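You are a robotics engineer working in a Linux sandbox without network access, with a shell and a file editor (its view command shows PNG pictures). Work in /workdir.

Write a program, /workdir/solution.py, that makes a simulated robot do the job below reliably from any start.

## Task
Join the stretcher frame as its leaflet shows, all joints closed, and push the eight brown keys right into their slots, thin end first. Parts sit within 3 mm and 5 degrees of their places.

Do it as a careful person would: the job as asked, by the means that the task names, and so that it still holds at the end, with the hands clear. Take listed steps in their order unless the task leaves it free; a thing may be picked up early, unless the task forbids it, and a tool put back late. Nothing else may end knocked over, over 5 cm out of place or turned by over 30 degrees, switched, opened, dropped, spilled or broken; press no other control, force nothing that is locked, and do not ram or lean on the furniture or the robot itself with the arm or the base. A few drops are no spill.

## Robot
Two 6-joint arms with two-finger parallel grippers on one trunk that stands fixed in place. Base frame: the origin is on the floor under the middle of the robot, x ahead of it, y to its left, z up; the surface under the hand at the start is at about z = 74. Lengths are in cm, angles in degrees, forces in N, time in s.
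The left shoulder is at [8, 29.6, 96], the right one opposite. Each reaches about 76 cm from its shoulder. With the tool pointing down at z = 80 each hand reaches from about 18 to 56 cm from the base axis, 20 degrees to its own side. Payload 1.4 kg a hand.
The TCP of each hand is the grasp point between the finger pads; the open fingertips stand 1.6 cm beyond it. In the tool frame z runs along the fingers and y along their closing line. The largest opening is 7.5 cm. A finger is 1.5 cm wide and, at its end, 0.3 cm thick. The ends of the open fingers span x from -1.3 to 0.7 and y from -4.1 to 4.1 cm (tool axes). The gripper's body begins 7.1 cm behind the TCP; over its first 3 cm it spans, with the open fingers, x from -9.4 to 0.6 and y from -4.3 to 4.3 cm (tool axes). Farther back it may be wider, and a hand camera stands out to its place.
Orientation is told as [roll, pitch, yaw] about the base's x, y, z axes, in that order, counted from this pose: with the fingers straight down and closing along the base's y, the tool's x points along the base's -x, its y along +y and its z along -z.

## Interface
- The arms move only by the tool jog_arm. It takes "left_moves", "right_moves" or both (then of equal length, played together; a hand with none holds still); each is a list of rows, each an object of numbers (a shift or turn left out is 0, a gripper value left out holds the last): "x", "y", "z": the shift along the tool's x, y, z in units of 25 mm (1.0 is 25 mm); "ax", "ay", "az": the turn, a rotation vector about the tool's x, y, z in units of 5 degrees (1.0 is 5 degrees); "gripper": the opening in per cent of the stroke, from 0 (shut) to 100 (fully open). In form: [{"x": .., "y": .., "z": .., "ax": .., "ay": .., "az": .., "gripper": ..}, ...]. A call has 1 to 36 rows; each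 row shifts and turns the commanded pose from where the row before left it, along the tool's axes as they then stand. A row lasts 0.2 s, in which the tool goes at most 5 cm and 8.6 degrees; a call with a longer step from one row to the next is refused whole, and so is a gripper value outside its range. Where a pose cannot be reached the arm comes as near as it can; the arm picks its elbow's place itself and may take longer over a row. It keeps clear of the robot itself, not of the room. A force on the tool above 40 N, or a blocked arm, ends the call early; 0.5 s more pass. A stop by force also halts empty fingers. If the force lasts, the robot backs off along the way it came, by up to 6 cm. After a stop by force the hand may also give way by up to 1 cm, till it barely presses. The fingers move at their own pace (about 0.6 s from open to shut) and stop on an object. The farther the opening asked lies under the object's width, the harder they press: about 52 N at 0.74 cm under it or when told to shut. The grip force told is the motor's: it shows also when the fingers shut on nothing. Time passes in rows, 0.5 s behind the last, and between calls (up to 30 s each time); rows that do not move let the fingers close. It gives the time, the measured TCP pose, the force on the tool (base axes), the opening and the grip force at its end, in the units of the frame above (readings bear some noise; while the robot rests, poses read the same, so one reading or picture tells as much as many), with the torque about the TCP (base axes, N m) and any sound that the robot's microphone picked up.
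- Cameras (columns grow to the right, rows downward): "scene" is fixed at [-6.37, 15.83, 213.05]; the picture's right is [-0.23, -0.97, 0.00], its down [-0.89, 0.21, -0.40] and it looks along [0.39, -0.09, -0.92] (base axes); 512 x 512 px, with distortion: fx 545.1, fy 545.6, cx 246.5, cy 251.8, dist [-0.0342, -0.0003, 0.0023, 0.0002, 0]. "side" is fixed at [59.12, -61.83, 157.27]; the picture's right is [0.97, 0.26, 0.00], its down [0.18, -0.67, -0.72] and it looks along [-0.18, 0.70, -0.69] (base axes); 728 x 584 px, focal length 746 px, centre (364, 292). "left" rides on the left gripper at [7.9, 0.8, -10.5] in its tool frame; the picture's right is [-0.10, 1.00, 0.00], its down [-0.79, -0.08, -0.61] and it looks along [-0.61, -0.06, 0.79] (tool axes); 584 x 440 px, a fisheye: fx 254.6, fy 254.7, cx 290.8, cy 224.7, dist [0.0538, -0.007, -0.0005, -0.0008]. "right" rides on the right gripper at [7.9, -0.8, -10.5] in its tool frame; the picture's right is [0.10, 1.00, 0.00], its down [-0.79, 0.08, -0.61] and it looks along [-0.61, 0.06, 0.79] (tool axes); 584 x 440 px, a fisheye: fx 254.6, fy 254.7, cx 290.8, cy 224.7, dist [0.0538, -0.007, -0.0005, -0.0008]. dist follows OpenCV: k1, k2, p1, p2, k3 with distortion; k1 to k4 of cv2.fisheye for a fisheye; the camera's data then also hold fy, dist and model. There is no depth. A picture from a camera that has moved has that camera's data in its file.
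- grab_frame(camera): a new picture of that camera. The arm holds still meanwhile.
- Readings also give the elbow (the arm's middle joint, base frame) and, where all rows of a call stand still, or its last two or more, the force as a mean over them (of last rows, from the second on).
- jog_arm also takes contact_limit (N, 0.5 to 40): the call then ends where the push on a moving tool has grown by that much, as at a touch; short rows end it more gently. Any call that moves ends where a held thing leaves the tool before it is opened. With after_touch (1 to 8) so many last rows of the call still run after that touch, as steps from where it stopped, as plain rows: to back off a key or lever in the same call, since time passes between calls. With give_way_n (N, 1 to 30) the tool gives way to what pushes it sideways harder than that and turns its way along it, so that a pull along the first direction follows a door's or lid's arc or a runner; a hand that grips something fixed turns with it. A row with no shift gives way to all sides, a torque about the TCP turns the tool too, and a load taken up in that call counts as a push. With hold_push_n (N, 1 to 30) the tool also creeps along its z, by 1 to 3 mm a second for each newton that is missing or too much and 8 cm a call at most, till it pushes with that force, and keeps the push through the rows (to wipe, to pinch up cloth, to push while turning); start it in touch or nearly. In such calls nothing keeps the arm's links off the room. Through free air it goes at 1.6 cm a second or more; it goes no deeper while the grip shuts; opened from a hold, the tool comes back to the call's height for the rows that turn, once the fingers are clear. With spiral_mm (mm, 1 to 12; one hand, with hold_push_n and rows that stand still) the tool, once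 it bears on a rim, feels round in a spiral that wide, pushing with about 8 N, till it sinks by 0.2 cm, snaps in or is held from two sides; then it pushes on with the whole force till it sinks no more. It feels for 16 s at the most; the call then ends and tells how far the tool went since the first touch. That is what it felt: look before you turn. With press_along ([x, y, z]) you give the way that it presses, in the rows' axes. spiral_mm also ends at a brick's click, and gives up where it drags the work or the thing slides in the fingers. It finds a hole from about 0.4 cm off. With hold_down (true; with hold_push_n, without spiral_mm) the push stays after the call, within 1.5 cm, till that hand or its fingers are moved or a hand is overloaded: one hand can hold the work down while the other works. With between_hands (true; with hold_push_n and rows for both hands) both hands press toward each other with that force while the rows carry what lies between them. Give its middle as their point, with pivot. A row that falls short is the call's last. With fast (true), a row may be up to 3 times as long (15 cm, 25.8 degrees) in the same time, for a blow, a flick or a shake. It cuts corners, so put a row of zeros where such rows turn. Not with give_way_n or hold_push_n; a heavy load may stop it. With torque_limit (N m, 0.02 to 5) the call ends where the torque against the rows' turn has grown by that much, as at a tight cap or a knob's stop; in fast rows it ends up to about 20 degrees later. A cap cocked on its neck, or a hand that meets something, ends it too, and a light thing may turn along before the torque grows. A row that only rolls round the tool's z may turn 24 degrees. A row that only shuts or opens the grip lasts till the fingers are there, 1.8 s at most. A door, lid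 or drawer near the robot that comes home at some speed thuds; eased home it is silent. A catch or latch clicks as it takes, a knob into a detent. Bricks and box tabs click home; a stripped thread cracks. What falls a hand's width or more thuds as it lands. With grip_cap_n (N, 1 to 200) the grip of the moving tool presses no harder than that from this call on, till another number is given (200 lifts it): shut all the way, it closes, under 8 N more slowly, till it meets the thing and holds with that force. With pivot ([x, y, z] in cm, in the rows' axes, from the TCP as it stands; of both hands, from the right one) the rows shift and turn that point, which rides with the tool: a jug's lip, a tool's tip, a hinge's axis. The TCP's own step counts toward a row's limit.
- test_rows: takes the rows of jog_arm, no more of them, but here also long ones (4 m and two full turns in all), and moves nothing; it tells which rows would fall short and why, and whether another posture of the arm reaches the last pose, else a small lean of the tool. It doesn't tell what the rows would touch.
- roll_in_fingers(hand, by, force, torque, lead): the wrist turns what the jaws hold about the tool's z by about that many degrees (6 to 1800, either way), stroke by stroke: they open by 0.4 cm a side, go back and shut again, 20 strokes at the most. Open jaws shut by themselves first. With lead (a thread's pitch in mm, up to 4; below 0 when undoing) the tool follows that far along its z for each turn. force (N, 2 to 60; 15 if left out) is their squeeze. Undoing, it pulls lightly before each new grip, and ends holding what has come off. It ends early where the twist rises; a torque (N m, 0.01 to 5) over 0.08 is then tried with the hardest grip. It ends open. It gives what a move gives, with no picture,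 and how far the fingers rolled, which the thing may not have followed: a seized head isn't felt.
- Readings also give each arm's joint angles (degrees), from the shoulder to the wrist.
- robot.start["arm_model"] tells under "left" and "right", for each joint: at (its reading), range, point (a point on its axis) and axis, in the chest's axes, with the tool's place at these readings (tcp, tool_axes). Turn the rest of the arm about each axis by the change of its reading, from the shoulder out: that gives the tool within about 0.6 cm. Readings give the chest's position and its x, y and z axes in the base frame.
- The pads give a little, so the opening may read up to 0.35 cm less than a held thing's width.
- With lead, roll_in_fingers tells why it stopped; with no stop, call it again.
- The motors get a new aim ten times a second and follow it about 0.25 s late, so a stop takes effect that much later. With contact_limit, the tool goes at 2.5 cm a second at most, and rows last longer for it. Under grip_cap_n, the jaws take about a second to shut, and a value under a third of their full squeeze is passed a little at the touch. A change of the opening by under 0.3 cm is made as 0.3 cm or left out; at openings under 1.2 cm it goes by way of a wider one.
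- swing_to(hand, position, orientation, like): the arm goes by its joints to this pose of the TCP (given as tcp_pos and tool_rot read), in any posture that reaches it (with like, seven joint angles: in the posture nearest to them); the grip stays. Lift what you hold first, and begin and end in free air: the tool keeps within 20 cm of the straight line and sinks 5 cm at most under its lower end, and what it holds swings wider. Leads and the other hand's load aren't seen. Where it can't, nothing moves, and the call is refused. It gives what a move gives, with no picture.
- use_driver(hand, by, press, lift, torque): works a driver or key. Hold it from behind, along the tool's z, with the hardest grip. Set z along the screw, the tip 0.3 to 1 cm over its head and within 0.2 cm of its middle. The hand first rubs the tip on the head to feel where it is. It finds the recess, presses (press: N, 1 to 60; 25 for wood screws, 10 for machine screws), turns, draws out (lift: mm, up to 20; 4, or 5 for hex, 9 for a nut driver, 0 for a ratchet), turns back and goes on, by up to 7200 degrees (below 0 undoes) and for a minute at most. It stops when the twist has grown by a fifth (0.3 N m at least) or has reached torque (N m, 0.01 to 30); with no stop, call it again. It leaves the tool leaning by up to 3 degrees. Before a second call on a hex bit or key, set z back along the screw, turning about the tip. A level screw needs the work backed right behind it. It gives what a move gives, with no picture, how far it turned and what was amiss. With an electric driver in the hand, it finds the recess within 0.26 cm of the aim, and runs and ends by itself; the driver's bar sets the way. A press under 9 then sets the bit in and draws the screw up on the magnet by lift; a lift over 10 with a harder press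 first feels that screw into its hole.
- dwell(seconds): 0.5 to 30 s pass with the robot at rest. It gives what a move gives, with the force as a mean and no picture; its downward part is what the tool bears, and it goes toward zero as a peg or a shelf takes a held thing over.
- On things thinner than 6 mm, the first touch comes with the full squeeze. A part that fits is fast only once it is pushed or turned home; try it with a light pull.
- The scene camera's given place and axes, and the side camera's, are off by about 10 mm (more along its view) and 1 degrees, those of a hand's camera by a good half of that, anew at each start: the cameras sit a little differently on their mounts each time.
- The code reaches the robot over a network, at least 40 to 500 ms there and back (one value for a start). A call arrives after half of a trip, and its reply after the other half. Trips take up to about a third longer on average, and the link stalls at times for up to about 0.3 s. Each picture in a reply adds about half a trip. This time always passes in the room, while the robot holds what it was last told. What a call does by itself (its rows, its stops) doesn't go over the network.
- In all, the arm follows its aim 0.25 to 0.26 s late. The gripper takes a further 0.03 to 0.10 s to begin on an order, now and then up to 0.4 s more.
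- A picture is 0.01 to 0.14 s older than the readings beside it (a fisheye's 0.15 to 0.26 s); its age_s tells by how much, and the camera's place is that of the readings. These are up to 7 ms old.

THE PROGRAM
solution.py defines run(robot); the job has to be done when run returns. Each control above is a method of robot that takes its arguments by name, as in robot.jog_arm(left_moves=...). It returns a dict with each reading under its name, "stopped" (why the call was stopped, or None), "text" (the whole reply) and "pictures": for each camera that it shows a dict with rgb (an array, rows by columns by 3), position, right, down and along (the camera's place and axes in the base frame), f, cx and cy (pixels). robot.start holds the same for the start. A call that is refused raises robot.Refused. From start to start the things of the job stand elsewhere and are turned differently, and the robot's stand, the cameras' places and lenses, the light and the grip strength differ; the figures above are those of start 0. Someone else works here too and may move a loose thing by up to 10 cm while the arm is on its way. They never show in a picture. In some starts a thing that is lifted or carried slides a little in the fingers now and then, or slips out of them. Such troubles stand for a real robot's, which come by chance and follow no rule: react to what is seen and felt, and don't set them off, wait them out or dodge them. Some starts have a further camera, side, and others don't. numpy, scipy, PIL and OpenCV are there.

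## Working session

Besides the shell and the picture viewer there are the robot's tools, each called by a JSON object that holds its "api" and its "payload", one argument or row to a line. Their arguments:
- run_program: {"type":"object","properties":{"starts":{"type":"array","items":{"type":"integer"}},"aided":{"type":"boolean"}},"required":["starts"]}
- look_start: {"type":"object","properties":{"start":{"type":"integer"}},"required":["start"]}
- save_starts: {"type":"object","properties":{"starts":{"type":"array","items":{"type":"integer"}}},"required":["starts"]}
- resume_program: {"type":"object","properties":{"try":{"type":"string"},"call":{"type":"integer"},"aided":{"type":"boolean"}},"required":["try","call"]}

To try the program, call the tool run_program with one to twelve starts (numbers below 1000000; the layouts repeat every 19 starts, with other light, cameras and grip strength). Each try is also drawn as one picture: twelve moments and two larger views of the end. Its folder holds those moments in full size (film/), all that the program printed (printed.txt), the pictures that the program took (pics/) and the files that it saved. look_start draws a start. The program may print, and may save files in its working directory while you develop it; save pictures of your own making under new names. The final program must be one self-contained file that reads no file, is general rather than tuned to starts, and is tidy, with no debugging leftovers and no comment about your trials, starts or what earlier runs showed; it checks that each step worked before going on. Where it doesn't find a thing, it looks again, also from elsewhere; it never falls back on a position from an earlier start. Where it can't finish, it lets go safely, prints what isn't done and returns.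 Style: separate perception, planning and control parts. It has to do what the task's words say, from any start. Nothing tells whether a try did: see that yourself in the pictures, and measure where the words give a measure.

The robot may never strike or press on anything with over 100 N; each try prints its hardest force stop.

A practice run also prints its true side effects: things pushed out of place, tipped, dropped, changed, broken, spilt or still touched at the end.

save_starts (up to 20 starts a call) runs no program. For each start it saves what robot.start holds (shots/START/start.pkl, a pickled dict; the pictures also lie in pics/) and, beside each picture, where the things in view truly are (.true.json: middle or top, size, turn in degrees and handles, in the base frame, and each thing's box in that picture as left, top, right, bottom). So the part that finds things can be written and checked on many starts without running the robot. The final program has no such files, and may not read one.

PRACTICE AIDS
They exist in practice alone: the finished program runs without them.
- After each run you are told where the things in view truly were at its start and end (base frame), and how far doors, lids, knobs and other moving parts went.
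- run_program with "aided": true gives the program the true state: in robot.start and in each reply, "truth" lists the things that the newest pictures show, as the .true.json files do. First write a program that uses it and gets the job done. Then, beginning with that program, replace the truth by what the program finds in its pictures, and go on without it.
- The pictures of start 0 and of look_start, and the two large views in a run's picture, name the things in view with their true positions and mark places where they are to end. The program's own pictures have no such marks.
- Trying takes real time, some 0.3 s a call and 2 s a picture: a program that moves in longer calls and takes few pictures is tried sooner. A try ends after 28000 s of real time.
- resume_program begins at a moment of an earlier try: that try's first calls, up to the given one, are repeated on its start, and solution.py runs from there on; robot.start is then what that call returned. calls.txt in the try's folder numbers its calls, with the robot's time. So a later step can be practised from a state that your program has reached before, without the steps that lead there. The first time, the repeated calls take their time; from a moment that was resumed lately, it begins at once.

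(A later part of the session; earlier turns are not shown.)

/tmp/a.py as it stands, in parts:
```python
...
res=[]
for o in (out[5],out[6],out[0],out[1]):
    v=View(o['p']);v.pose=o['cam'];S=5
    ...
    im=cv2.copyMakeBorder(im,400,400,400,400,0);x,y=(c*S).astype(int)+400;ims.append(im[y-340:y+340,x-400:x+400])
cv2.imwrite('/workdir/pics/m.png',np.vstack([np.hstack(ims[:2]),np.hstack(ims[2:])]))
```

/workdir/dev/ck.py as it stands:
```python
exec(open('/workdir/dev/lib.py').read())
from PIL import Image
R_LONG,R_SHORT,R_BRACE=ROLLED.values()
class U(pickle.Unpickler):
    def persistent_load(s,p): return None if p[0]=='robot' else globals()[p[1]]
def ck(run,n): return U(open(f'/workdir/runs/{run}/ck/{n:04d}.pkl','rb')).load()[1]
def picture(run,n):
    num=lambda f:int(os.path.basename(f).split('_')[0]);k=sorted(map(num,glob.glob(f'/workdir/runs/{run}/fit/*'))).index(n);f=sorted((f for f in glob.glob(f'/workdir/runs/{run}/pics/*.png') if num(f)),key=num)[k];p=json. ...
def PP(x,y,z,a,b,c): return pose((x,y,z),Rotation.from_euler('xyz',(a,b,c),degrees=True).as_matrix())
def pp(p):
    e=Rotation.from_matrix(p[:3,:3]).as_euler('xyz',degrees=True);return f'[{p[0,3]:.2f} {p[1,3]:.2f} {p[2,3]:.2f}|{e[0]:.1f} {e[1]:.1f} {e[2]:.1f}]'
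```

View /workdir/pics/m.png

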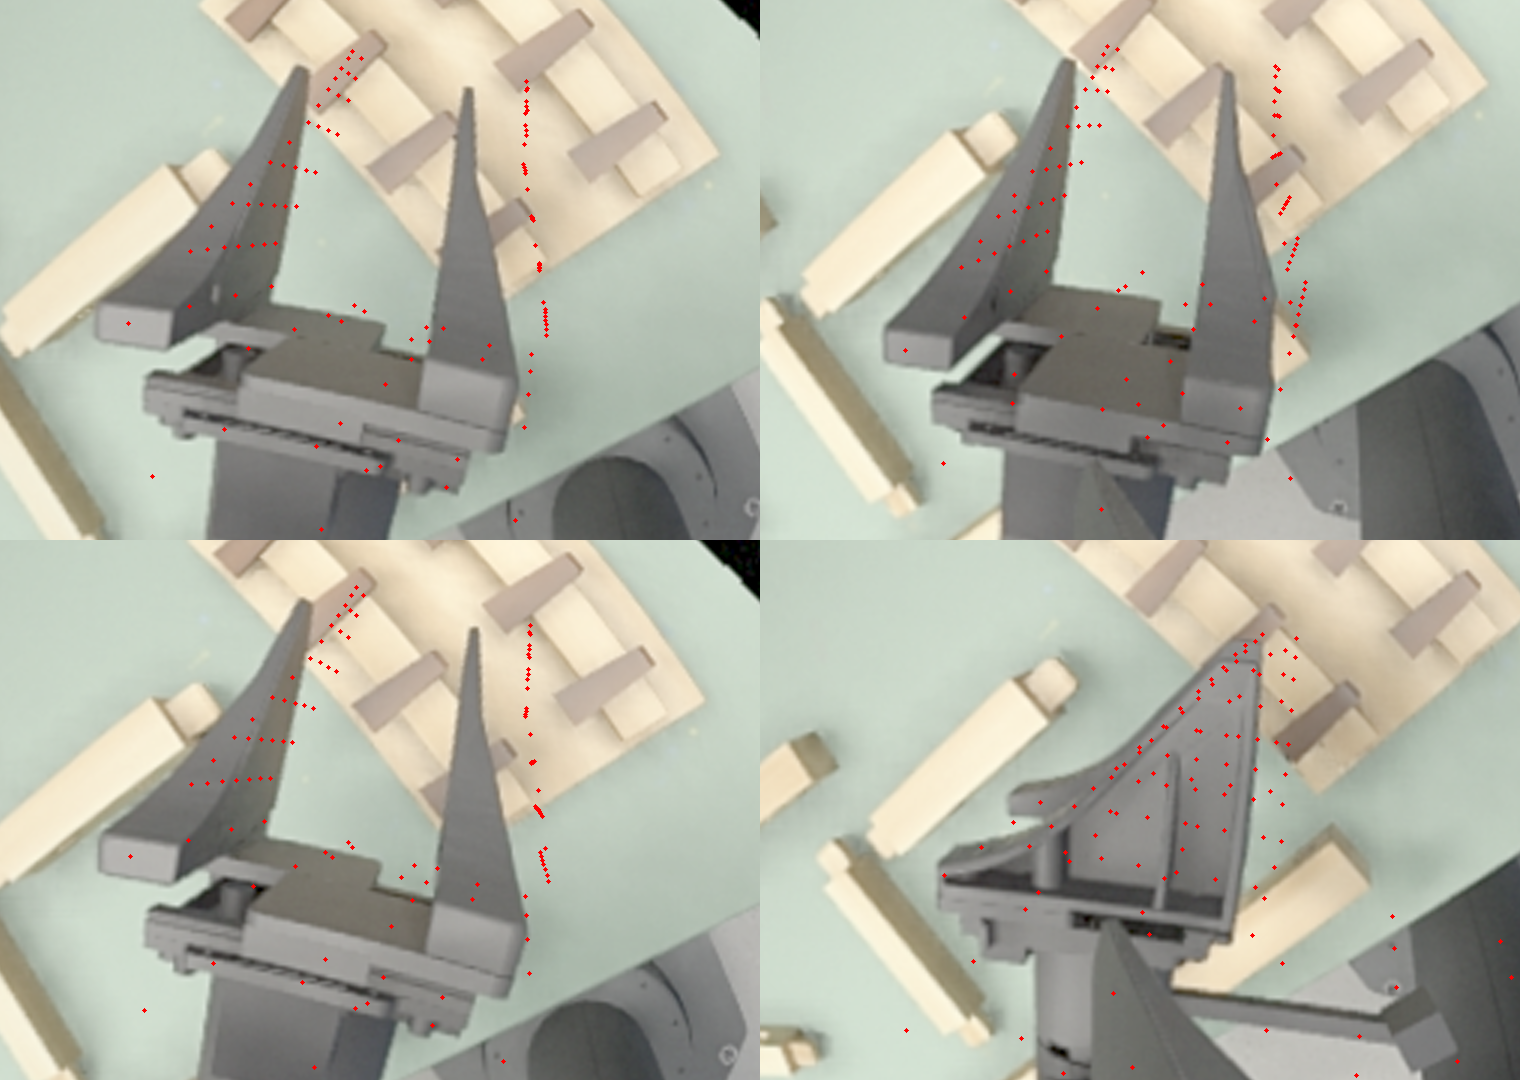

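```bash
cd /workdir && sed -i 's/for o in (out\[5\],out\[6\],out\[0\],out\[1\])/for o in (out[5],out[0])/; s/np.vstack(\[np.hstack(ims\[:2\]),np.hstack(ims\[2:\])\])/np.hstack(ims)/' /tmp/a.py && python3 /tmp/a.py
```

```text
-90 4.8 [  2.24 -26.86   3.78]
[-26.53  -3.97  -2.96]
0.7027027027027027 [ 0.38  1.22  0.02  0.16 -0.13 -0.25]
0.7166666666666667 [ 0.39  1.61  1.01  0.61 -2.11  0.77]
```

View /workdir/pics/m.png

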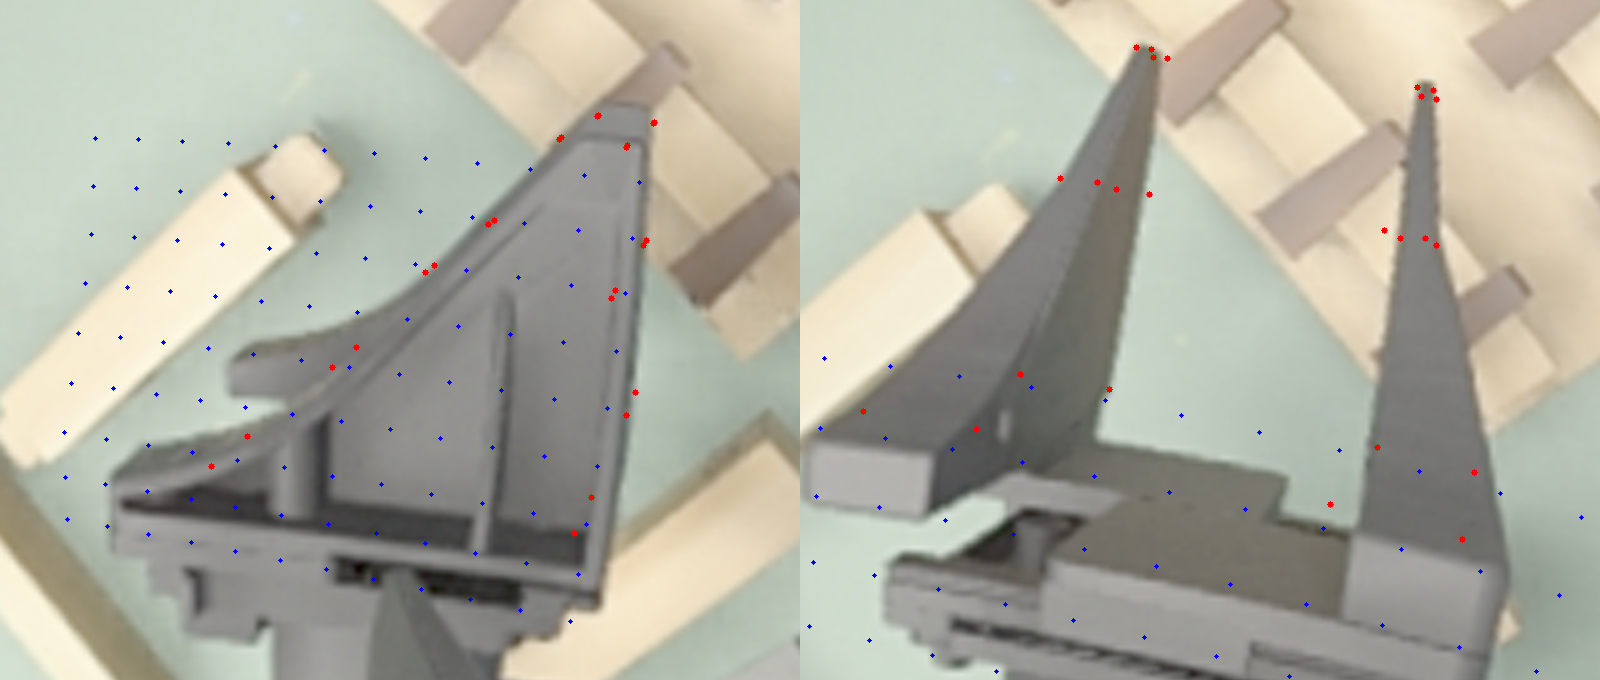

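```bash
cd /workdir && ls && wc -l src/* && df -h . | tail -1 && ls runs
```

```text
build.sh
dev
lay.py
pics
recs
runs
shots
solution.py
src
src_old
start0
   142 src/10_geometry.py
    61 src/15_kinematics.py
   144 src/20_shapes.py
   294 src/30_edges.py
   142 src/35_search.py
   376 src/40_world.py
   253 src/45_eyes.py
   204 src/50_holds.py
   158 src/55_space.py
   286 src/60_plan.py
   116 src/65_frame.py
   138 src/70_arm.py
   549 src/75_skills.py
   294 src/80_job.py
  3157 total
/dev/vda        252G   15G   67G  18% /
036_start50
036_start51
036_start52
036_start53
036_start54
036_start55
036_start56
036_start57
036_start58
036_start59
036_start60
036_start61
037_start62
037_start63
037_start64
037_start65
037_start66
037_start67
037_start68
037_start69
037_start70
037_start71
037_start72
037_start73
038_start100
038_start108
038_start62
038_start63
038_start70
038_start81
038_start82
038_start89
039_start0
040_start0
041_start0
```

```bash
cd /workdir && cat src/20_shapes.py src/55_space.py src/50_holds.py
```

```text
# ======================================================================================
# Perception: shapes of the parts
# ======================================================================================

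BENCH, WOOD, WOOD_SIDE, BROWN, HOLE, FINGER, UNKNOWN = range(7)

BAR_HEIGHT, BAR_WIDTH, BRACE_WIDTH = 3.4, 3.2, 2.6
LONG_HALF, SHORT_HALF, TENON_LENGTH = 20.0, 6.8, 2.2
TENON_WIDTH, TENON_HEIGHT, CHAMFER = 2.2, 1.0, 0.2
CORNER_AT = LONG_HALF - BAR_WIDTH / 2
LONG_SLOT_AT, SHORT_SLOT_AT = 13.2, 3.2
MORTISE_DARK, SLOT_DARK = (2.28, 1.0), (1.54, 0.53)      # the part of each opening that looks dark
KEY_HALF, KEY_THICK, KEY_HEAD, KEY_TIP, KEY_BEVEL = 2.49, 0.5, 1.82, 1.14, 0.14
RACK_HALF, RACK_PLATE, RACK_TOP = (11.0, 7.5), 0.4, 1.62
RAIL_AT, RAIL_WIDTH, RAIL_HALF = 4.0, 2.52, 10.5
BAR_Z, BAR_TOP = TABLE_Z + BAR_HEIGHT / 2, TABLE_Z + BAR_HEIGHT
# Sections of a finger: tool z, from x, to x, inner and outer face counted from the pad.
FINGER_SECTIONS = ((-5.2, -6.55, 0.82, 0.37, 2.32), (-1.12, -2.8, 0.75, 0.05, 0.72),
                   (1.6, -0.52, 0.7, 0.0, 0.28))

BLOCK_FACES = ((0, 1, 3, 2), (4, 5, 7, 6), (0, 1, 5, 4), (2, 3, 7, 6), (0, 2, 6, 4), (1, 3, 7, 5))
BLOCK_EDGES = [(tuple(sorted(set(f) & set(g))), (i, j))
               for (i, f), (j, g) in itertools.combinations(enumerate(BLOCK_FACES), 2)
               if len(set(f) & set(g)) == 2]


def loft(sections):
    """Convex blocks between rectangles (x, y0, y1, z0, z1) that follow each other along x."""
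    rings = [[(x, y, z) for y in (y0, y1) for z in (z0, z1)] for x, y0, y1, z0, z1 in sections]
    return [np.array(a + b, float) for a, b in zip(rings, rings[1:])]


def box(x0, x1, y0, y1, z0, z1):
    return loft([(x0, y0, y1, z0, z1), (x1, y0, y1, z0, z1)])


def taper(sections):
    """Like loft, for centred rectangles (x, width, height)."""
    return loft([(x, -w / 2, w / 2, -h / 2, h / 2) for x, w, h in sections])


class Shape:
    """Convex blocks with a material each, and points along their edges."""

    def __init__(self, groups, spacing=0.2, kind=None):
        self.kind = kind or self        # the upright shape, if this one is a bar that lies on its side
        self.corners = np.array([b for blocks, _ in groups for b in blocks])
        self.material = np.array([m for blocks, m in groups for _ in blocks])
        quads = self.corners[:, np.array(BLOCK_FACES)]
        normal = unit(np.cross(quads[:, :, 2] - quads[:, :, 0], quads[:, :, 3] - quads[:, :, 1]))
        outward = quads.mean(2) - self.corners.mean(1)[:, None]
        self.normal = normal * np.sign((normal * outward).sum(-1, keepdims=True))
        self.offset = (self.normal * quads.mean(2)).sum(-1)
        rows = []
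        for block, corners in enumerate(self.corners):
            for (a, b), faces in BLOCK_EDGES:
                length = norm(corners[b] - corners[a])
                count = int(round(length / spacing))
                rows += [(block, a, b, *faces, k, (k + 0.5) / count) for k in range(count)]
        rows = np.array(rows)
        block, a, b, face_a, face_b, self.rank = rows[:, :6].astype(int).T
        start, end = self.corners[block, a], self.corners[block, b]
        self.points = start + rows[:, 6:] * (end - start)
        self.tangents = unit(end - start)
        self.sides = np.stack([self.normal[block, face_a], self.normal[block, face_b]], 1)
        self.spacing = spacing
        self.half, self.core = np.abs(self.corners).max((0, 1)), np.abs(self.corners[0]).max(0)
        self.holes = self.corners[self.material == HOLE].mean(1)


def hole(at, size):
    """A dark opening in a bar's inner face; its lower lip is lit."""
    width, height = size
    return box(at - width / 2, at + width / 2, BAR_WIDTH / 2 - 0.02, BAR_WIDTH / 2 + 0.003,
               0.055 - height / 2, 0.055 + height / 2)


def long_shape():
    """x runs along the bar, y out of the face with the mortises, z up."""
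    holes = hole(0, MORTISE_DARK)
    for s in (-1, 1):
        holes += hole(s * CORNER_AT, MORTISE_DARK) + hole(s * LONG_SLOT_AT, SLOT_DARK)
    body = taper([(-LONG_HALF, BAR_WIDTH, BAR_HEIGHT), (LONG_HALF, BAR_WIDTH, BAR_HEIGHT)])
    return Shape([(body, WOOD), (holes, HOLE)])


def short_shape(width, slots):
    """x runs along the bar, y out of the face with the key slots, z up."""
    blocks = taper([(-SHORT_HALF, width, BAR_HEIGHT), (SHORT_HALF, width, BAR_HEIGHT)])
    w, h, end = TENON_WIDTH, TENON_HEIGHT, SHORT_HALF + TENON_LENGTH
    holes = []
    for s in (-1, 1):
        blocks += taper([(s * SHORT_HALF, w, h), (s * (end - CHAMFER), w, h),
                         (s * end, w - 2 * CHAMFER, h - 2 * CHAMFER)])
        if slots:
            holes += hole(s * SHORT_SLOT_AT, SLOT_DARK)
    return Shape([(blocks, WOOD), (holes, HOLE)])


def key_shape():
    """x points to the thin end, z up."""
    return Shape([(taper([(-KEY_HALF, KEY_HEAD, KEY_THICK), (KEY_HALF - KEY_BEVEL, KEY_TIP, KEY_THICK),
                          (KEY_HALF, KEY_TIP - 2.4 * KEY_BEVEL, KEY_THICK - 2 * KEY_BEVEL)]), BROWN)], 0.1)


def rack_shape(plate=True):
    """x runs along the rails; the origin lies on the bench."""
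    blocks = box(-RACK_HALF[0], RACK_HALF[0], -RACK_HALF[1], RACK_HALF[1], 0, RACK_PLATE) if plate else []
    for y in (-RAIL_AT, RAIL_AT):
        blocks += box(-RAIL_HALF, RAIL_HALF, y - RAIL_WIDTH / 2, y + RAIL_WIDTH / 2, RACK_PLATE, RACK_TOP)
    return Shape([(blocks, WOOD)])


def on_its_side(shape):
    """A bar that has rolled over by a quarter turn."""
    blocks = shape.corners[shape.material == WOOD][:, [0, 2, 1, 3, 4, 6, 5, 7]]
    return Shape([(blocks[..., [0, 2, 1]], WOOD)], kind=shape)


LONG, SHORT, BRACE = long_shape(), short_shape(BAR_WIDTH, True), short_shape(BRACE_WIDTH, False)
KEY, RACK, RAILS = key_shape(), rack_shape(), rack_shape(plate=False)
ROLLED = {shape: on_its_side(shape) for shape in (LONG, SHORT, BRACE)}


def rest_height(shape):
    return TABLE_Z if shape is RACK else TABLE_Z + shape.core[2]


@functools.cache
def gripper_shape(opening, margin=0.0):
    """The fingers and the gripper's body in the tool frame."""
    fingers = []
    for s in (-1, 1):
        rings = [(z + margin, x0 - margin, x1 + margin, s * (opening / 2 + inner - margin),
                  s * (opening / 2 + outer + margin)) for z, x0, x1, inner, outer in FINGER_SECTIONS]
        fingers += [b[:, [1, 2, 0]] for b in loft(rings)]
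    base = FINGER_SECTIONS[0][0] + 0.3
    reach = max(opening / 2 + 3.0, 5.2)
    roots = [box(-9.4, 1.0, *sorted((s * (opening / 2 - 0.1), s * (opening / 2 + 3.0))), -7.0, base)[0]
             for s in (-1, 1)]
    body = box(-9.4, 1.2, -reach, reach, -20.0, -5.9)
    return Shape([(fingers, FINGER), (roots + body, UNKNOWN)], 0.1)


# ======================================================================================
# Planning: room for the hand, and paths through it
# ======================================================================================

LEAST_MARGIN = 2.0      # to the joints' limits, in a plan
DARING = -1.5           # the margin of a last resort, which also passes things more closely
BLOCKED = 8.0           # the cost of moving a part out of the way first
LOW_LIFT = 1.3          # how high a part is carried over the bare bench
STAND_X, STAND_TOP = 16.0, 93.0     # the room that the robot's own stand takes


def hand_outline():
    """Points on the shut hand, and the side to which each one goes as the fingers open."""
    rows = []
    depths, *columns = np.array(FINGER_SECTIONS).T
    for (k, z), side in itertools.product(enumerate((1.6, 1.3, 0.9, 0.5, 0.1, -0.5, -1.1, -1.8, -2.5, -3.2, -3.8, -4.5, -5.2)), (1, -1)):
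        x0, x1, inner, outer = (np.interp(z, depths, column) for column in columns)
        rows += [(x, side * outer, z, side) for x in np.linspace(x0, x1, 1 if k % 2 else int((x1 - x0) / 1.3) + 2)]
    body = lattice((-9.8, -6.2, -2.6, 1), (-4.7, -1.6, 1.6, 4.7), [-6.8], [0])
    wrist = lattice((-11, -4.5, 2), (-6, 0, 6), (-13, -21), [0])
    camera = lattice((6, 10.5), (-3, 0, 3), (-8.3, -14), [0])
    rows = np.vstack([rows, body, wrist, camera])
    return rows[:, :3], rows[:, 3:] * (0, 0.5, 0)


HAND_POINTS, HAND_SPREAD = hand_outline()


def hand_at(tools, openings):
    """Points on the hand at each pose."""
    local = HAND_POINTS + np.asarray(openings)[..., None, None] * HAND_SPREAD
    return local @ np.swapaxes(tools[..., :3, :3], -1, -2) + tools[..., None, :3, 3]


def in_reach(hand, tools):
    """The poses, drawn toward the arm's base as far as its elbow and wrist need, and kept off the robot's stand."""
    inward = unit((hand.kinematics.base - tools[..., :3, 3]) * (1, 1, 0))
    for _ in range(20):
        joints = hand.joints_for(tools)
        tools = shifted(tools, 0.4 * inward * ((joints[..., 2:3] < 39) | (joints[..., 3:4] > hand.kinematics.range[3, 1] - 2)))
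    points = hand_at(tools, hand.opening)
    nearest = np.where(points[..., 2] < STAND_TOP, points[..., 0], np.inf).min(-1)
    return shifted(tools, np.maximum(STAND_X - nearest, 0)[..., None] * (1, 0, 0))


class Space:
    """Height maps of what is in the way: hard for what stays, soft for what may be there, loose for the parts."""

    def __init__(self, terrain, loose=(), fixed=(), shunned=()):
        self.bench, self.things, self.shunned = terrain.bench, list(loose), shunned
        self.soft = cv2.dilate(terrain.top, disc(2))
        self.hard = np.minimum(self.soft, SURE_HEIGHT)
        self.hard[MAP_X < STAND_X] = STAND_TOP
        self.loose = np.full_like(self.hard, TABLE_Z)
        self.labels = np.zeros(self.hard.shape, np.int32)
        for thing in fixed:
            self.draw(self.hard, thing, 0)
        for index, thing in enumerate(loose):
            self.draw(self.loose, thing, 1 << index)
        self.tight = cv2.erode(self.hard, disc(1))

    def draw(self, heights, thing, label):
        margin = 0 if thing.shape is RACK else 0.25
        for block in apply(thing.pose, thing.shape.corners[thing.shape.material != HOLE]):
            hull = cv2.convexHull(np.stack(cells_of(block)[::-1], 1))
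            mask = cv2.fillConvexPoly(np.zeros(heights.shape, np.uint8), hull, 1)
            mask = cv2.polylines(mask, [hull], True, 1, 2 if margin else 1) > 0
            heights[mask] = np.maximum(heights[mask], block[:, 2].max() + margin)
            self.labels[mask] |= label

    def rate(self, hand, tools, openings, least=LEAST_MARGIN):
        """The cost of having the tool at each pose, and the loose things that it would touch, as bits."""
        margins = np.minimum(hand.margins(tools), hand.margins(shifted(tools, 3 * UP)) + 1)
        cost, touched = np.full(margins.shape, np.inf), np.zeros(margins.shape, np.int32)
        ok = margins >= least
        points = hand_at(tools[ok], np.broadcast_to(openings, margins.shape)[ok])
        cells, z = cells_of(points), points[..., 2]
        touched[ok] = np.bitwise_or.reduce(np.where(z < self.loose[cells], self.labels[cells], 0), -1)
        doubtful = (z < self.soft[cells]).mean(-1)
        cost[ok] = np.where((z < (self.tight if least == DARING else self.hard)[cells]).any(-1), np.inf,
                            2 * (doubtful > 0) + 20 * doubtful + (np.maximum(10 - margins[ok], 0) / 6) ** 2)
        for failed in (tool for other, tool in self.shunned if other is hand):
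            apart = np.abs(tools - failed)
            cost += 4 * np.exp(-apart[..., :2, 3].sum(-1) / 5 - apart[..., :3, :3].sum((-2, -1)))
        return cost + BLOCKED * (touched != 0) + 10 * (least == DARING), touched

    def rate_holds(self, hand, poses, holds, least=LEAST_MARGIN):
        """Like rate, for each of the holds on a part at each of the poses."""
        cost, touched = self.rate(hand, poses[..., None, :, :] @ holds.tools, holds.openings, least)
        return cost + holds.costs, touched

    def free_holds(self, hand, poses, holds, least=LEAST_MARGIN):
        """The cost of the holds that touch nothing at these poses."""
        cost, touched = self.rate_holds(hand, poses, holds, least)
        return np.where(touched, np.inf, cost)

    def named(self, bits):
        return [thing for index, thing in enumerate(self.things) if bits >> index & 1]

    def room(self):
        """The distance from each cell to the nearest thing."""
        free = np.maximum(self.hard, self.loose) <= TABLE_Z
        return cv2.distanceTransform(free.astype(np.uint8), cv2.DIST_L2, 5) * CELL

    def rise(self, points, clearance, heights=None):
        """How far each row of points must rise to clear what lies under it."""
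        cells = cells_of(points)
        under = np.maximum(self.hard, self.loose)[cells] if heights is None else heights[cells]
        return (under + clearance - points[..., 2]).max(-1)

    def travel(self, hand, target, opening):
        """Poses for the empty hand on its way to the target, by its joints and over everything."""
        start, end = hand.joints, hand.kinematics.solve(hand.reading_for(target))
        count = int(max(np.abs(end - start).max() / 8, norm(target[:3, 3] - hand.tool[:3, 3]) / 3)) + 2
        tools = np.array([hand.tool_at(joints) for joints in np.linspace(start, end, count)])
        points = hand_at(tools, max(opening, hand.opening))
        way = np.r_[0, np.cumsum(np.linalg.norm(np.diff(tools[:, :3, 3], axis=0), axis=1))]
        doubt = np.minimum(self.rise(points, 1.0, self.soft), np.minimum(way, way[-1] - way))
        lifts = maximum_filter1d(np.maximum(self.rise(points, 1.5), 0), 3)
        return list(in_reach(hand, shifted(tools, np.maximum(lifts, doubt)[:, None] * UP))) + [target]

    def carry(self, hand, thing, goal):
        """Poses for the hand that take the thing in it to right above a goal, or None if there is no way."""
        to_tool, start = inverse(thing.grip), thing.pose
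        base = hand.kinematics.base
        first, last = hand.joints, hand.joints_for(goal @ to_tool)
        expected = (last - first)[[0, 5]] @ hand.kinematics.axes[[0, 5], 2]
        turn = expected + wrap(yaw_of(goal) - yaw_of(start) - expected)
        tilt = rot_vector(level(start, 0)[:3, :3].T @ start[:3, :3])
        ends = np.array([start[:2, 3], goal[:2, 3]])
        vias = [ends.mean(0)] + list(base[:2] + lattice((30, 36, 42), (-18, -12, -6, 0, 6)) * (1, np.sign(base[1])))
        sway = 1.0 + 0.12 * np.abs(footprint(thing.shape)[:, 0])
        options = []
        for via, care in itertools.product(vias, (1, 0)):
            legs = np.linalg.norm(ends - via, axis=1)
            spin = abs(turn) / 6
            for share in (0, 1) if via is not vias[0] else (0,):
                marks = np.cumsum([0, legs[0] + spin * (1 - share) / 2, spin * share, legs[1] + spin * (1 - share) / 2])
                marks += np.arange(4) * 1e-3
                steps = np.linspace(0, marks[-1], int(marks[-1] / 1.5) + 2)
                x, y = (np.interp(steps, marks, (a, b, b, c)) for a, b, c in zip(ends[0], via, ends[1]))
                yaw = yaw_of(start) + turn * np.interp(steps, marks, (0, (1 - share) / 2, (1 + share) / 2, 1))
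                tilts = Rotation.from_rotvec(np.outer(1 - steps / marks[-1], tilt), degrees=True).as_matrix()
                poses = flat(x, y, TABLE_Z, yaw)
                poses[:, :3, :3] = poses[:, :3, :3] @ tilts
                load = apply(poses, footprint(thing.shape))
                over = np.maximum(self.hard, self.loose)[cells_of(load)] > TABLE_Z
                lifts = np.maximum(self.rise(load, LOW_LIFT + care * over * sway), self.rise(hand_at(poses @ to_tool, hand.opening), 0.9))
                lifts = maximum_filter1d(lifts, 5)
                lifts[0], lifts[-1] = (max(lift, p[2, 3] + 0.8 - TABLE_Z) for lift, p in zip(lifts[[0, -1]], (start, goal)))
                tools = shifted(poses, lifts[:, None] * UP) @ to_tool
                doubt = (self.rise(load + lifts[:, None, None] * UP, 0, self.soft) > 0).sum()
                smooth = np.abs(np.diff(hand.joints_for(tools), axis=0)).max() < 40
                if smooth and hand.margins(tools).min() >= -1 and load[..., 0].min() > STAND_X + 2:
                    options.append((marks[-1] + 6 * lifts.max() + 30 * doubt + 25 * (1 - care), list(tools)))
        return min(options, key=lambda option: option[0])[1] if options else None


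# ======================================================================================
# Planning: the frame's layout and the ways to take hold of its parts
# ======================================================================================

FRAME_DEPTH = BAR_WIDTH + 2 * SHORT_HALF        # from the stamped bar's middle to the other long bar's
STAGING_GAP = TENON_LENGTH + 0.6                # how far from home a part is laid down before it is slid in
LEAST_WAIT = FRAME_DEPTH + 2 * STAGING_GAP      # where the other long bar leaves just enough room for that
KEY_HOME, KEY_ENTRY, KEY_READY = 2.4, 1.6, -1.2     # depths of a key's tip in its slot
KEY_CAUGHT = 0.22                                   # a tip that is seen this deep has found its slot
KEY_STUCK = 0.8                                     # a key that jams this deep stays there by itself
KEY_HELD = 1.2                                      # from here on the jaws can span the key and its bar
KEY_SPAN = BAR_WIDTH + 2 * KEY_HALF - KEY_HOME
KEY_PINCH = np.array([-2.0, 0, -0.18])          # where the fingertips hold a key
KEY_SLANT = 7.0                                 # the second key of a corner passes the first at this angle

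SHALLOW, TIPPING = 1.3, 62.0    # a bar on its side is held this near its top, and let go at this tilt
PALM = lattice(np.linspace(-9.4, 0.6, 11), np.linspace(-4.3, 4.3, 7), [-6.8])       # in the tool frame
LENS = np.array([[7.9, 0.0, -10.5]])
FINGERTIPS = np.array([0.1, 0, 1.6])

# Homes in the stamped bar's frame; the slots of the short bars face inward.
SHORT_HOMES = [flat(side * CORNER_AT, FRAME_DEPTH / 2, 0, side * 90) for side in (1, -1)]
BRACE_HOMES = [flat(0, FRAME_DEPTH / 2, 0, yaw) for yaw in (90, -90)]
CLOSING_HOME = flat(0, FRAME_DEPTH, 0, 180)

Hold = namedtuple("Hold", "tool opening cost skew")
Zone = namedtuple("Zone", "pose half")


class Holds:
    """A family of tool poses in a part's frame, as arrays."""

    def __init__(self, holds):
        self.holds = holds
        self.tools, self.openings, self.costs, self.skews = (np.array(column) for column in zip(*holds))

    def __getitem__(self, index):
        return self.holds[index]


def tool_at(tip, flip, pitch, skew):
    """The tool with its fingertips about a point: pitched about its closing line, then skewed about the part's x."""
    matrix = rot((skew, 0, 0)) @ rot((0, pitch, 0)) @ rot((0, 0, flip)) @ TOOL_DOWN
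    return pose(tip - matrix @ FINGERTIPS, matrix)


def tip_drop(pitch, skew, opening):
    """How far the fingertips' lowest corner lies under their middle."""
    return 0.6 * abs(np.sin(np.radians(pitch))) + (opening / 2 + 0.3) * abs(np.sin(np.radians(skew)))


def headroom(shape, points):
    """How high the lowest of these points that lie over a bar is above it."""
    over = (np.abs(points[:, :2]) < shape.core[:2] + 0.3).all(1)
    return (points[over, 2] - shape.core[2]).min(initial=np.inf)


def bar_hold(shape, depth, at, flip, pitch, skew):
    """A hold with the fingertips this far under a bar's top, or as far as the hand's body and its camera allow.

    A skewed hold bears on the far top edge and low on the near face; the bar then rolls flat against the pads.
    """
    sine, cosine = np.sin(np.radians(abs(skew))), np.cos(np.radians(skew))
    opening = 2 * shape.core[1] * cosine + 2.7 * sine + (1.2 if skew else 1.6)
    height = shape.core[2] - depth + tip_drop(pitch, skew, opening)
    held = tool_at(np.array([at, 0, height]), flip, pitch, 0)
    lack = max(0.2 - headroom(shape, apply(held, PALM)), 1.8 - headroom(shape, apply(held, LENS)), 0)
    aside = (0.35 - height) * np.tan(np.radians(skew))
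    cost = 0.08 * abs(at) + (pitch / 30) ** 2 + (skew / 12) ** 2 + lack
    if depth - lack < (2.6 if skew else min(depth, 2.0)):
        cost = np.inf
    return Hold(tool_at(np.array([at, aside, height + lack]), flip, pitch, skew), opening, cost, skew)


def key_hold(flip, pitch, skew):
    """Keys are held by the head, with the fingertips hardly under their lower face."""
    tip = KEY_PINCH + tip_drop(pitch, 0, 0) * UP
    return Hold(tool_at(tip, flip, pitch, skew), 3.2, (pitch / 9) ** 2 + (skew / 12) ** 2, skew)


@functools.cache
def holds_for(shape):
    """The upright holds on a part, and all holds: those once for each skew, in the same order."""
    if shape is KEY:
        holds = [key_hold(flip, pitch, skew) for skew in (0, 8, -8, 16, -16, 23, -23)
                 for flip in (0, 180) for pitch in (0, 7, -7, 14, -14)]
    else:
        places = (0, 3, -3, 4.5, -4.5) if shape.kind is LONG else (0, 1.5, -1.5, 5, -5)
        shallow = [SHALLOW] * (shape is not shape.kind)
        holds = [bar_hold(shape, depth, at, flip, pitch, skew) for skew in (0, 8, -8, 15, -15, 21, -21)
                 for depth in [2 * shape.core[2] - (0.5 if skew else 0.7)] + shallow for at in places for flip in (0, 180)
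                 for pitch in (0, 12, -12, 24, -24, 35, -35, 45, -45)]
    return Holds([hold for hold in holds if not hold.skew]), Holds(holds)


@functools.cache
def hooks_for(shape):
    """Shut fingers laid over a bar's far top edge, or a tenon's, to draw it nearer."""
    edges = [(at, *shape.core[1:], flip) for flip in (0, 180)
             for at in ((0, 6, -6, 12, -12, 18, -18) if shape.kind is LONG else (0, 5.5, -5.5))]
    if shape.kind is not LONG:
        edges += [(at, *shape.corners[1, :, 1:].max(0), flip) for at, flip in ((8.3, 0), (-8.3, 180))]
    hooks = []
    for (at, half, top, flip), side, lean, pitch in itertools.product(edges, (1, -1), range(30, 63, 4),
                                                                      (0, 15, -15, 30, -30)):
        tool = tool_at(np.array([at, side * half, top]), flip, pitch, side * lean)
        tool = tool @ pose((0, 0.45 * np.sign(tool[2, 1]), 1.0))
        if headroom(shape, apply(tool, HAND_POINTS[HAND_POINTS[:, 2] < -1])) > 0.15:
            cost = (lean / 30) ** 2 + (pitch / 30) ** 2 + 0.06 * (shape.core[0] - abs(at))
            hooks.append(Hold(tool, 0.0, cost, side * lean))
    return Holds(hooks)


@functools.cache
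def key_touches():
    """Shut fingertips set on a key, to drag it."""
    return Holds([Hold(tool_at(np.array([at, 0, KEY_THICK / 2]), flip, pitch, skew), 0.0,
                       abs(at) + (pitch / 15) ** 2 + (skew / 15) ** 2, skew)
                  for at, flip, pitch, skew in lattice((0, -1.6, 1.6), range(0, 360, 45), (0, 15, -15), (0, 15, -15))])


def tipped(shape, side, angle):
    """How a bar moves, in its own frame, as it is tipped to one side over its lower edge."""
    edge = shape.core * (0, side, -1)
    return pose(edge, rot((-side * angle, 0, 0))) @ pose(-edge)


@functools.cache
def squeezes_for(corner):
    """Jaws across a key that is home and its bar, in the key's frame; corner is the side of a key to keep clear of."""
    holds = []
    for flip, pitch, skew in itertools.product((90, -90), (0, 12, -12, 22, -22), (0, 7, -7, 13, -13)):
        turn = flat(0, 0, 0, 90)
        tool = turn @ tool_at(np.zeros(3), flip - 90, pitch, skew)
        if tool[1, 0] * corner < 0 and tool[1, 2] * corner < -0.01:
            continue
        aside = -corner * (0.25 if tool[1, 0] * corner > 0 else 0.5)
        inner = -KEY_SPAN / 2 * tool[2, 1] * np.sign(tool[0, 1])
        tool = shifted(tool, (KEY_SPAN / 2 - KEY_HALF, aside, tip_drop(pitch, 0, 0) - 0.55 - inner))
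        holds.append(Hold(tool, 7.5, (pitch / 15) ** 2 + (skew / 7) ** 2 + abs(aside), skew))
    return Holds(holds)


class Slot:
    """A key slot. corner is the side, in the key's frame, on which the corner's first key stands (0: it is the first)."""

    def __init__(self, bar, at):
        self.bar, self.at = bar, at
        self.corner = np.sign(at) if bar.shape is SHORT else 0

    def key_at(self, depth, slanted=False):
        """The pose of a key whose tip is this deep in the slot."""
        tip = flat(self.at, BAR_WIDTH / 2 - depth, 0, -90 + slanted * self.corner * KEY_SLANT)
        return self.bar.pose @ tip @ pose((-KEY_HALF, 0, 0))

    def tip_of(self, key):
        """Where a key's tip is: its depth, and how far it is to the side and above."""
        return apply(inverse(self.key_at(0)) @ key.pose, (KEY_HALF, 0, 0)) - (KEY_HALF, 0, 0)

    def tilt_of(self, key):
        """How far a key is pitched against the slot."""
        return abs(np.degrees(np.arcsin(key.pose[:3, 0] @ self.bar.pose[:3, 2])))

    def meets(self, key):
        """Whether a key's tip is at the slot's mouth or beyond it."""
        depth, aside, above = self.tip_of(key)
        return -0.5 < depth < KEY_HOME + 0.7 and abs(aside) < 1.2 and abs(above) < 0.9

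    def holds(self, key):
        """Whether a key is so far in the slot that it stays there by itself."""
        depth, aside, above = self.tip_of(key)
        in_line = abs(aside - 0.2 * self.corner) < 0.45 and abs(above) < 0.45 and self.tilt_of(key) < 7
        return KEY_HELD < depth < KEY_HOME + 0.7 and in_line


def slots_of(longs, shorts):
    """The eight slots in the leaflet's order."""
    return ([Slot(bar, side * LONG_SLOT_AT) for bar in longs for side in (1, -1)]
            + [Slot(bar, side * SHORT_SLOT_AT) for bar in shorts for side in (1, -1)])


@functools.cache
def footprint(shape):
    """Points that cover a part's underside."""
    points = []
    for block in shape.corners[shape.material != HOLE]:
        (x0, y0, z), (x1, y1, _) = block.min(0), block.max(0)
        points.append(lattice(np.linspace(x0, x1, int((x1 - x0) / 1.3) + 2), (y0, 0, y1), [z]))
    return np.vstack(points)


def zones_at(shape, where, margin=0.3):
    """The areas that must be free to lay a bar down at this pose: its own, and that of the fingers."""
    return [Zone(where, shape.half[:2] + margin), Zone(where, np.array([5.5, 3.6]) + margin)]


def within(points, zones):
    """For each row of points, whether any of them lies in a zone."""
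    hit = np.zeros(points.shape[:-2], bool)
    for zone in zones:
        hit |= (np.abs(apply(inverse(zone.pose), points)[..., :2]) < zone.half).all(-1).any(-1)
    return hit
```

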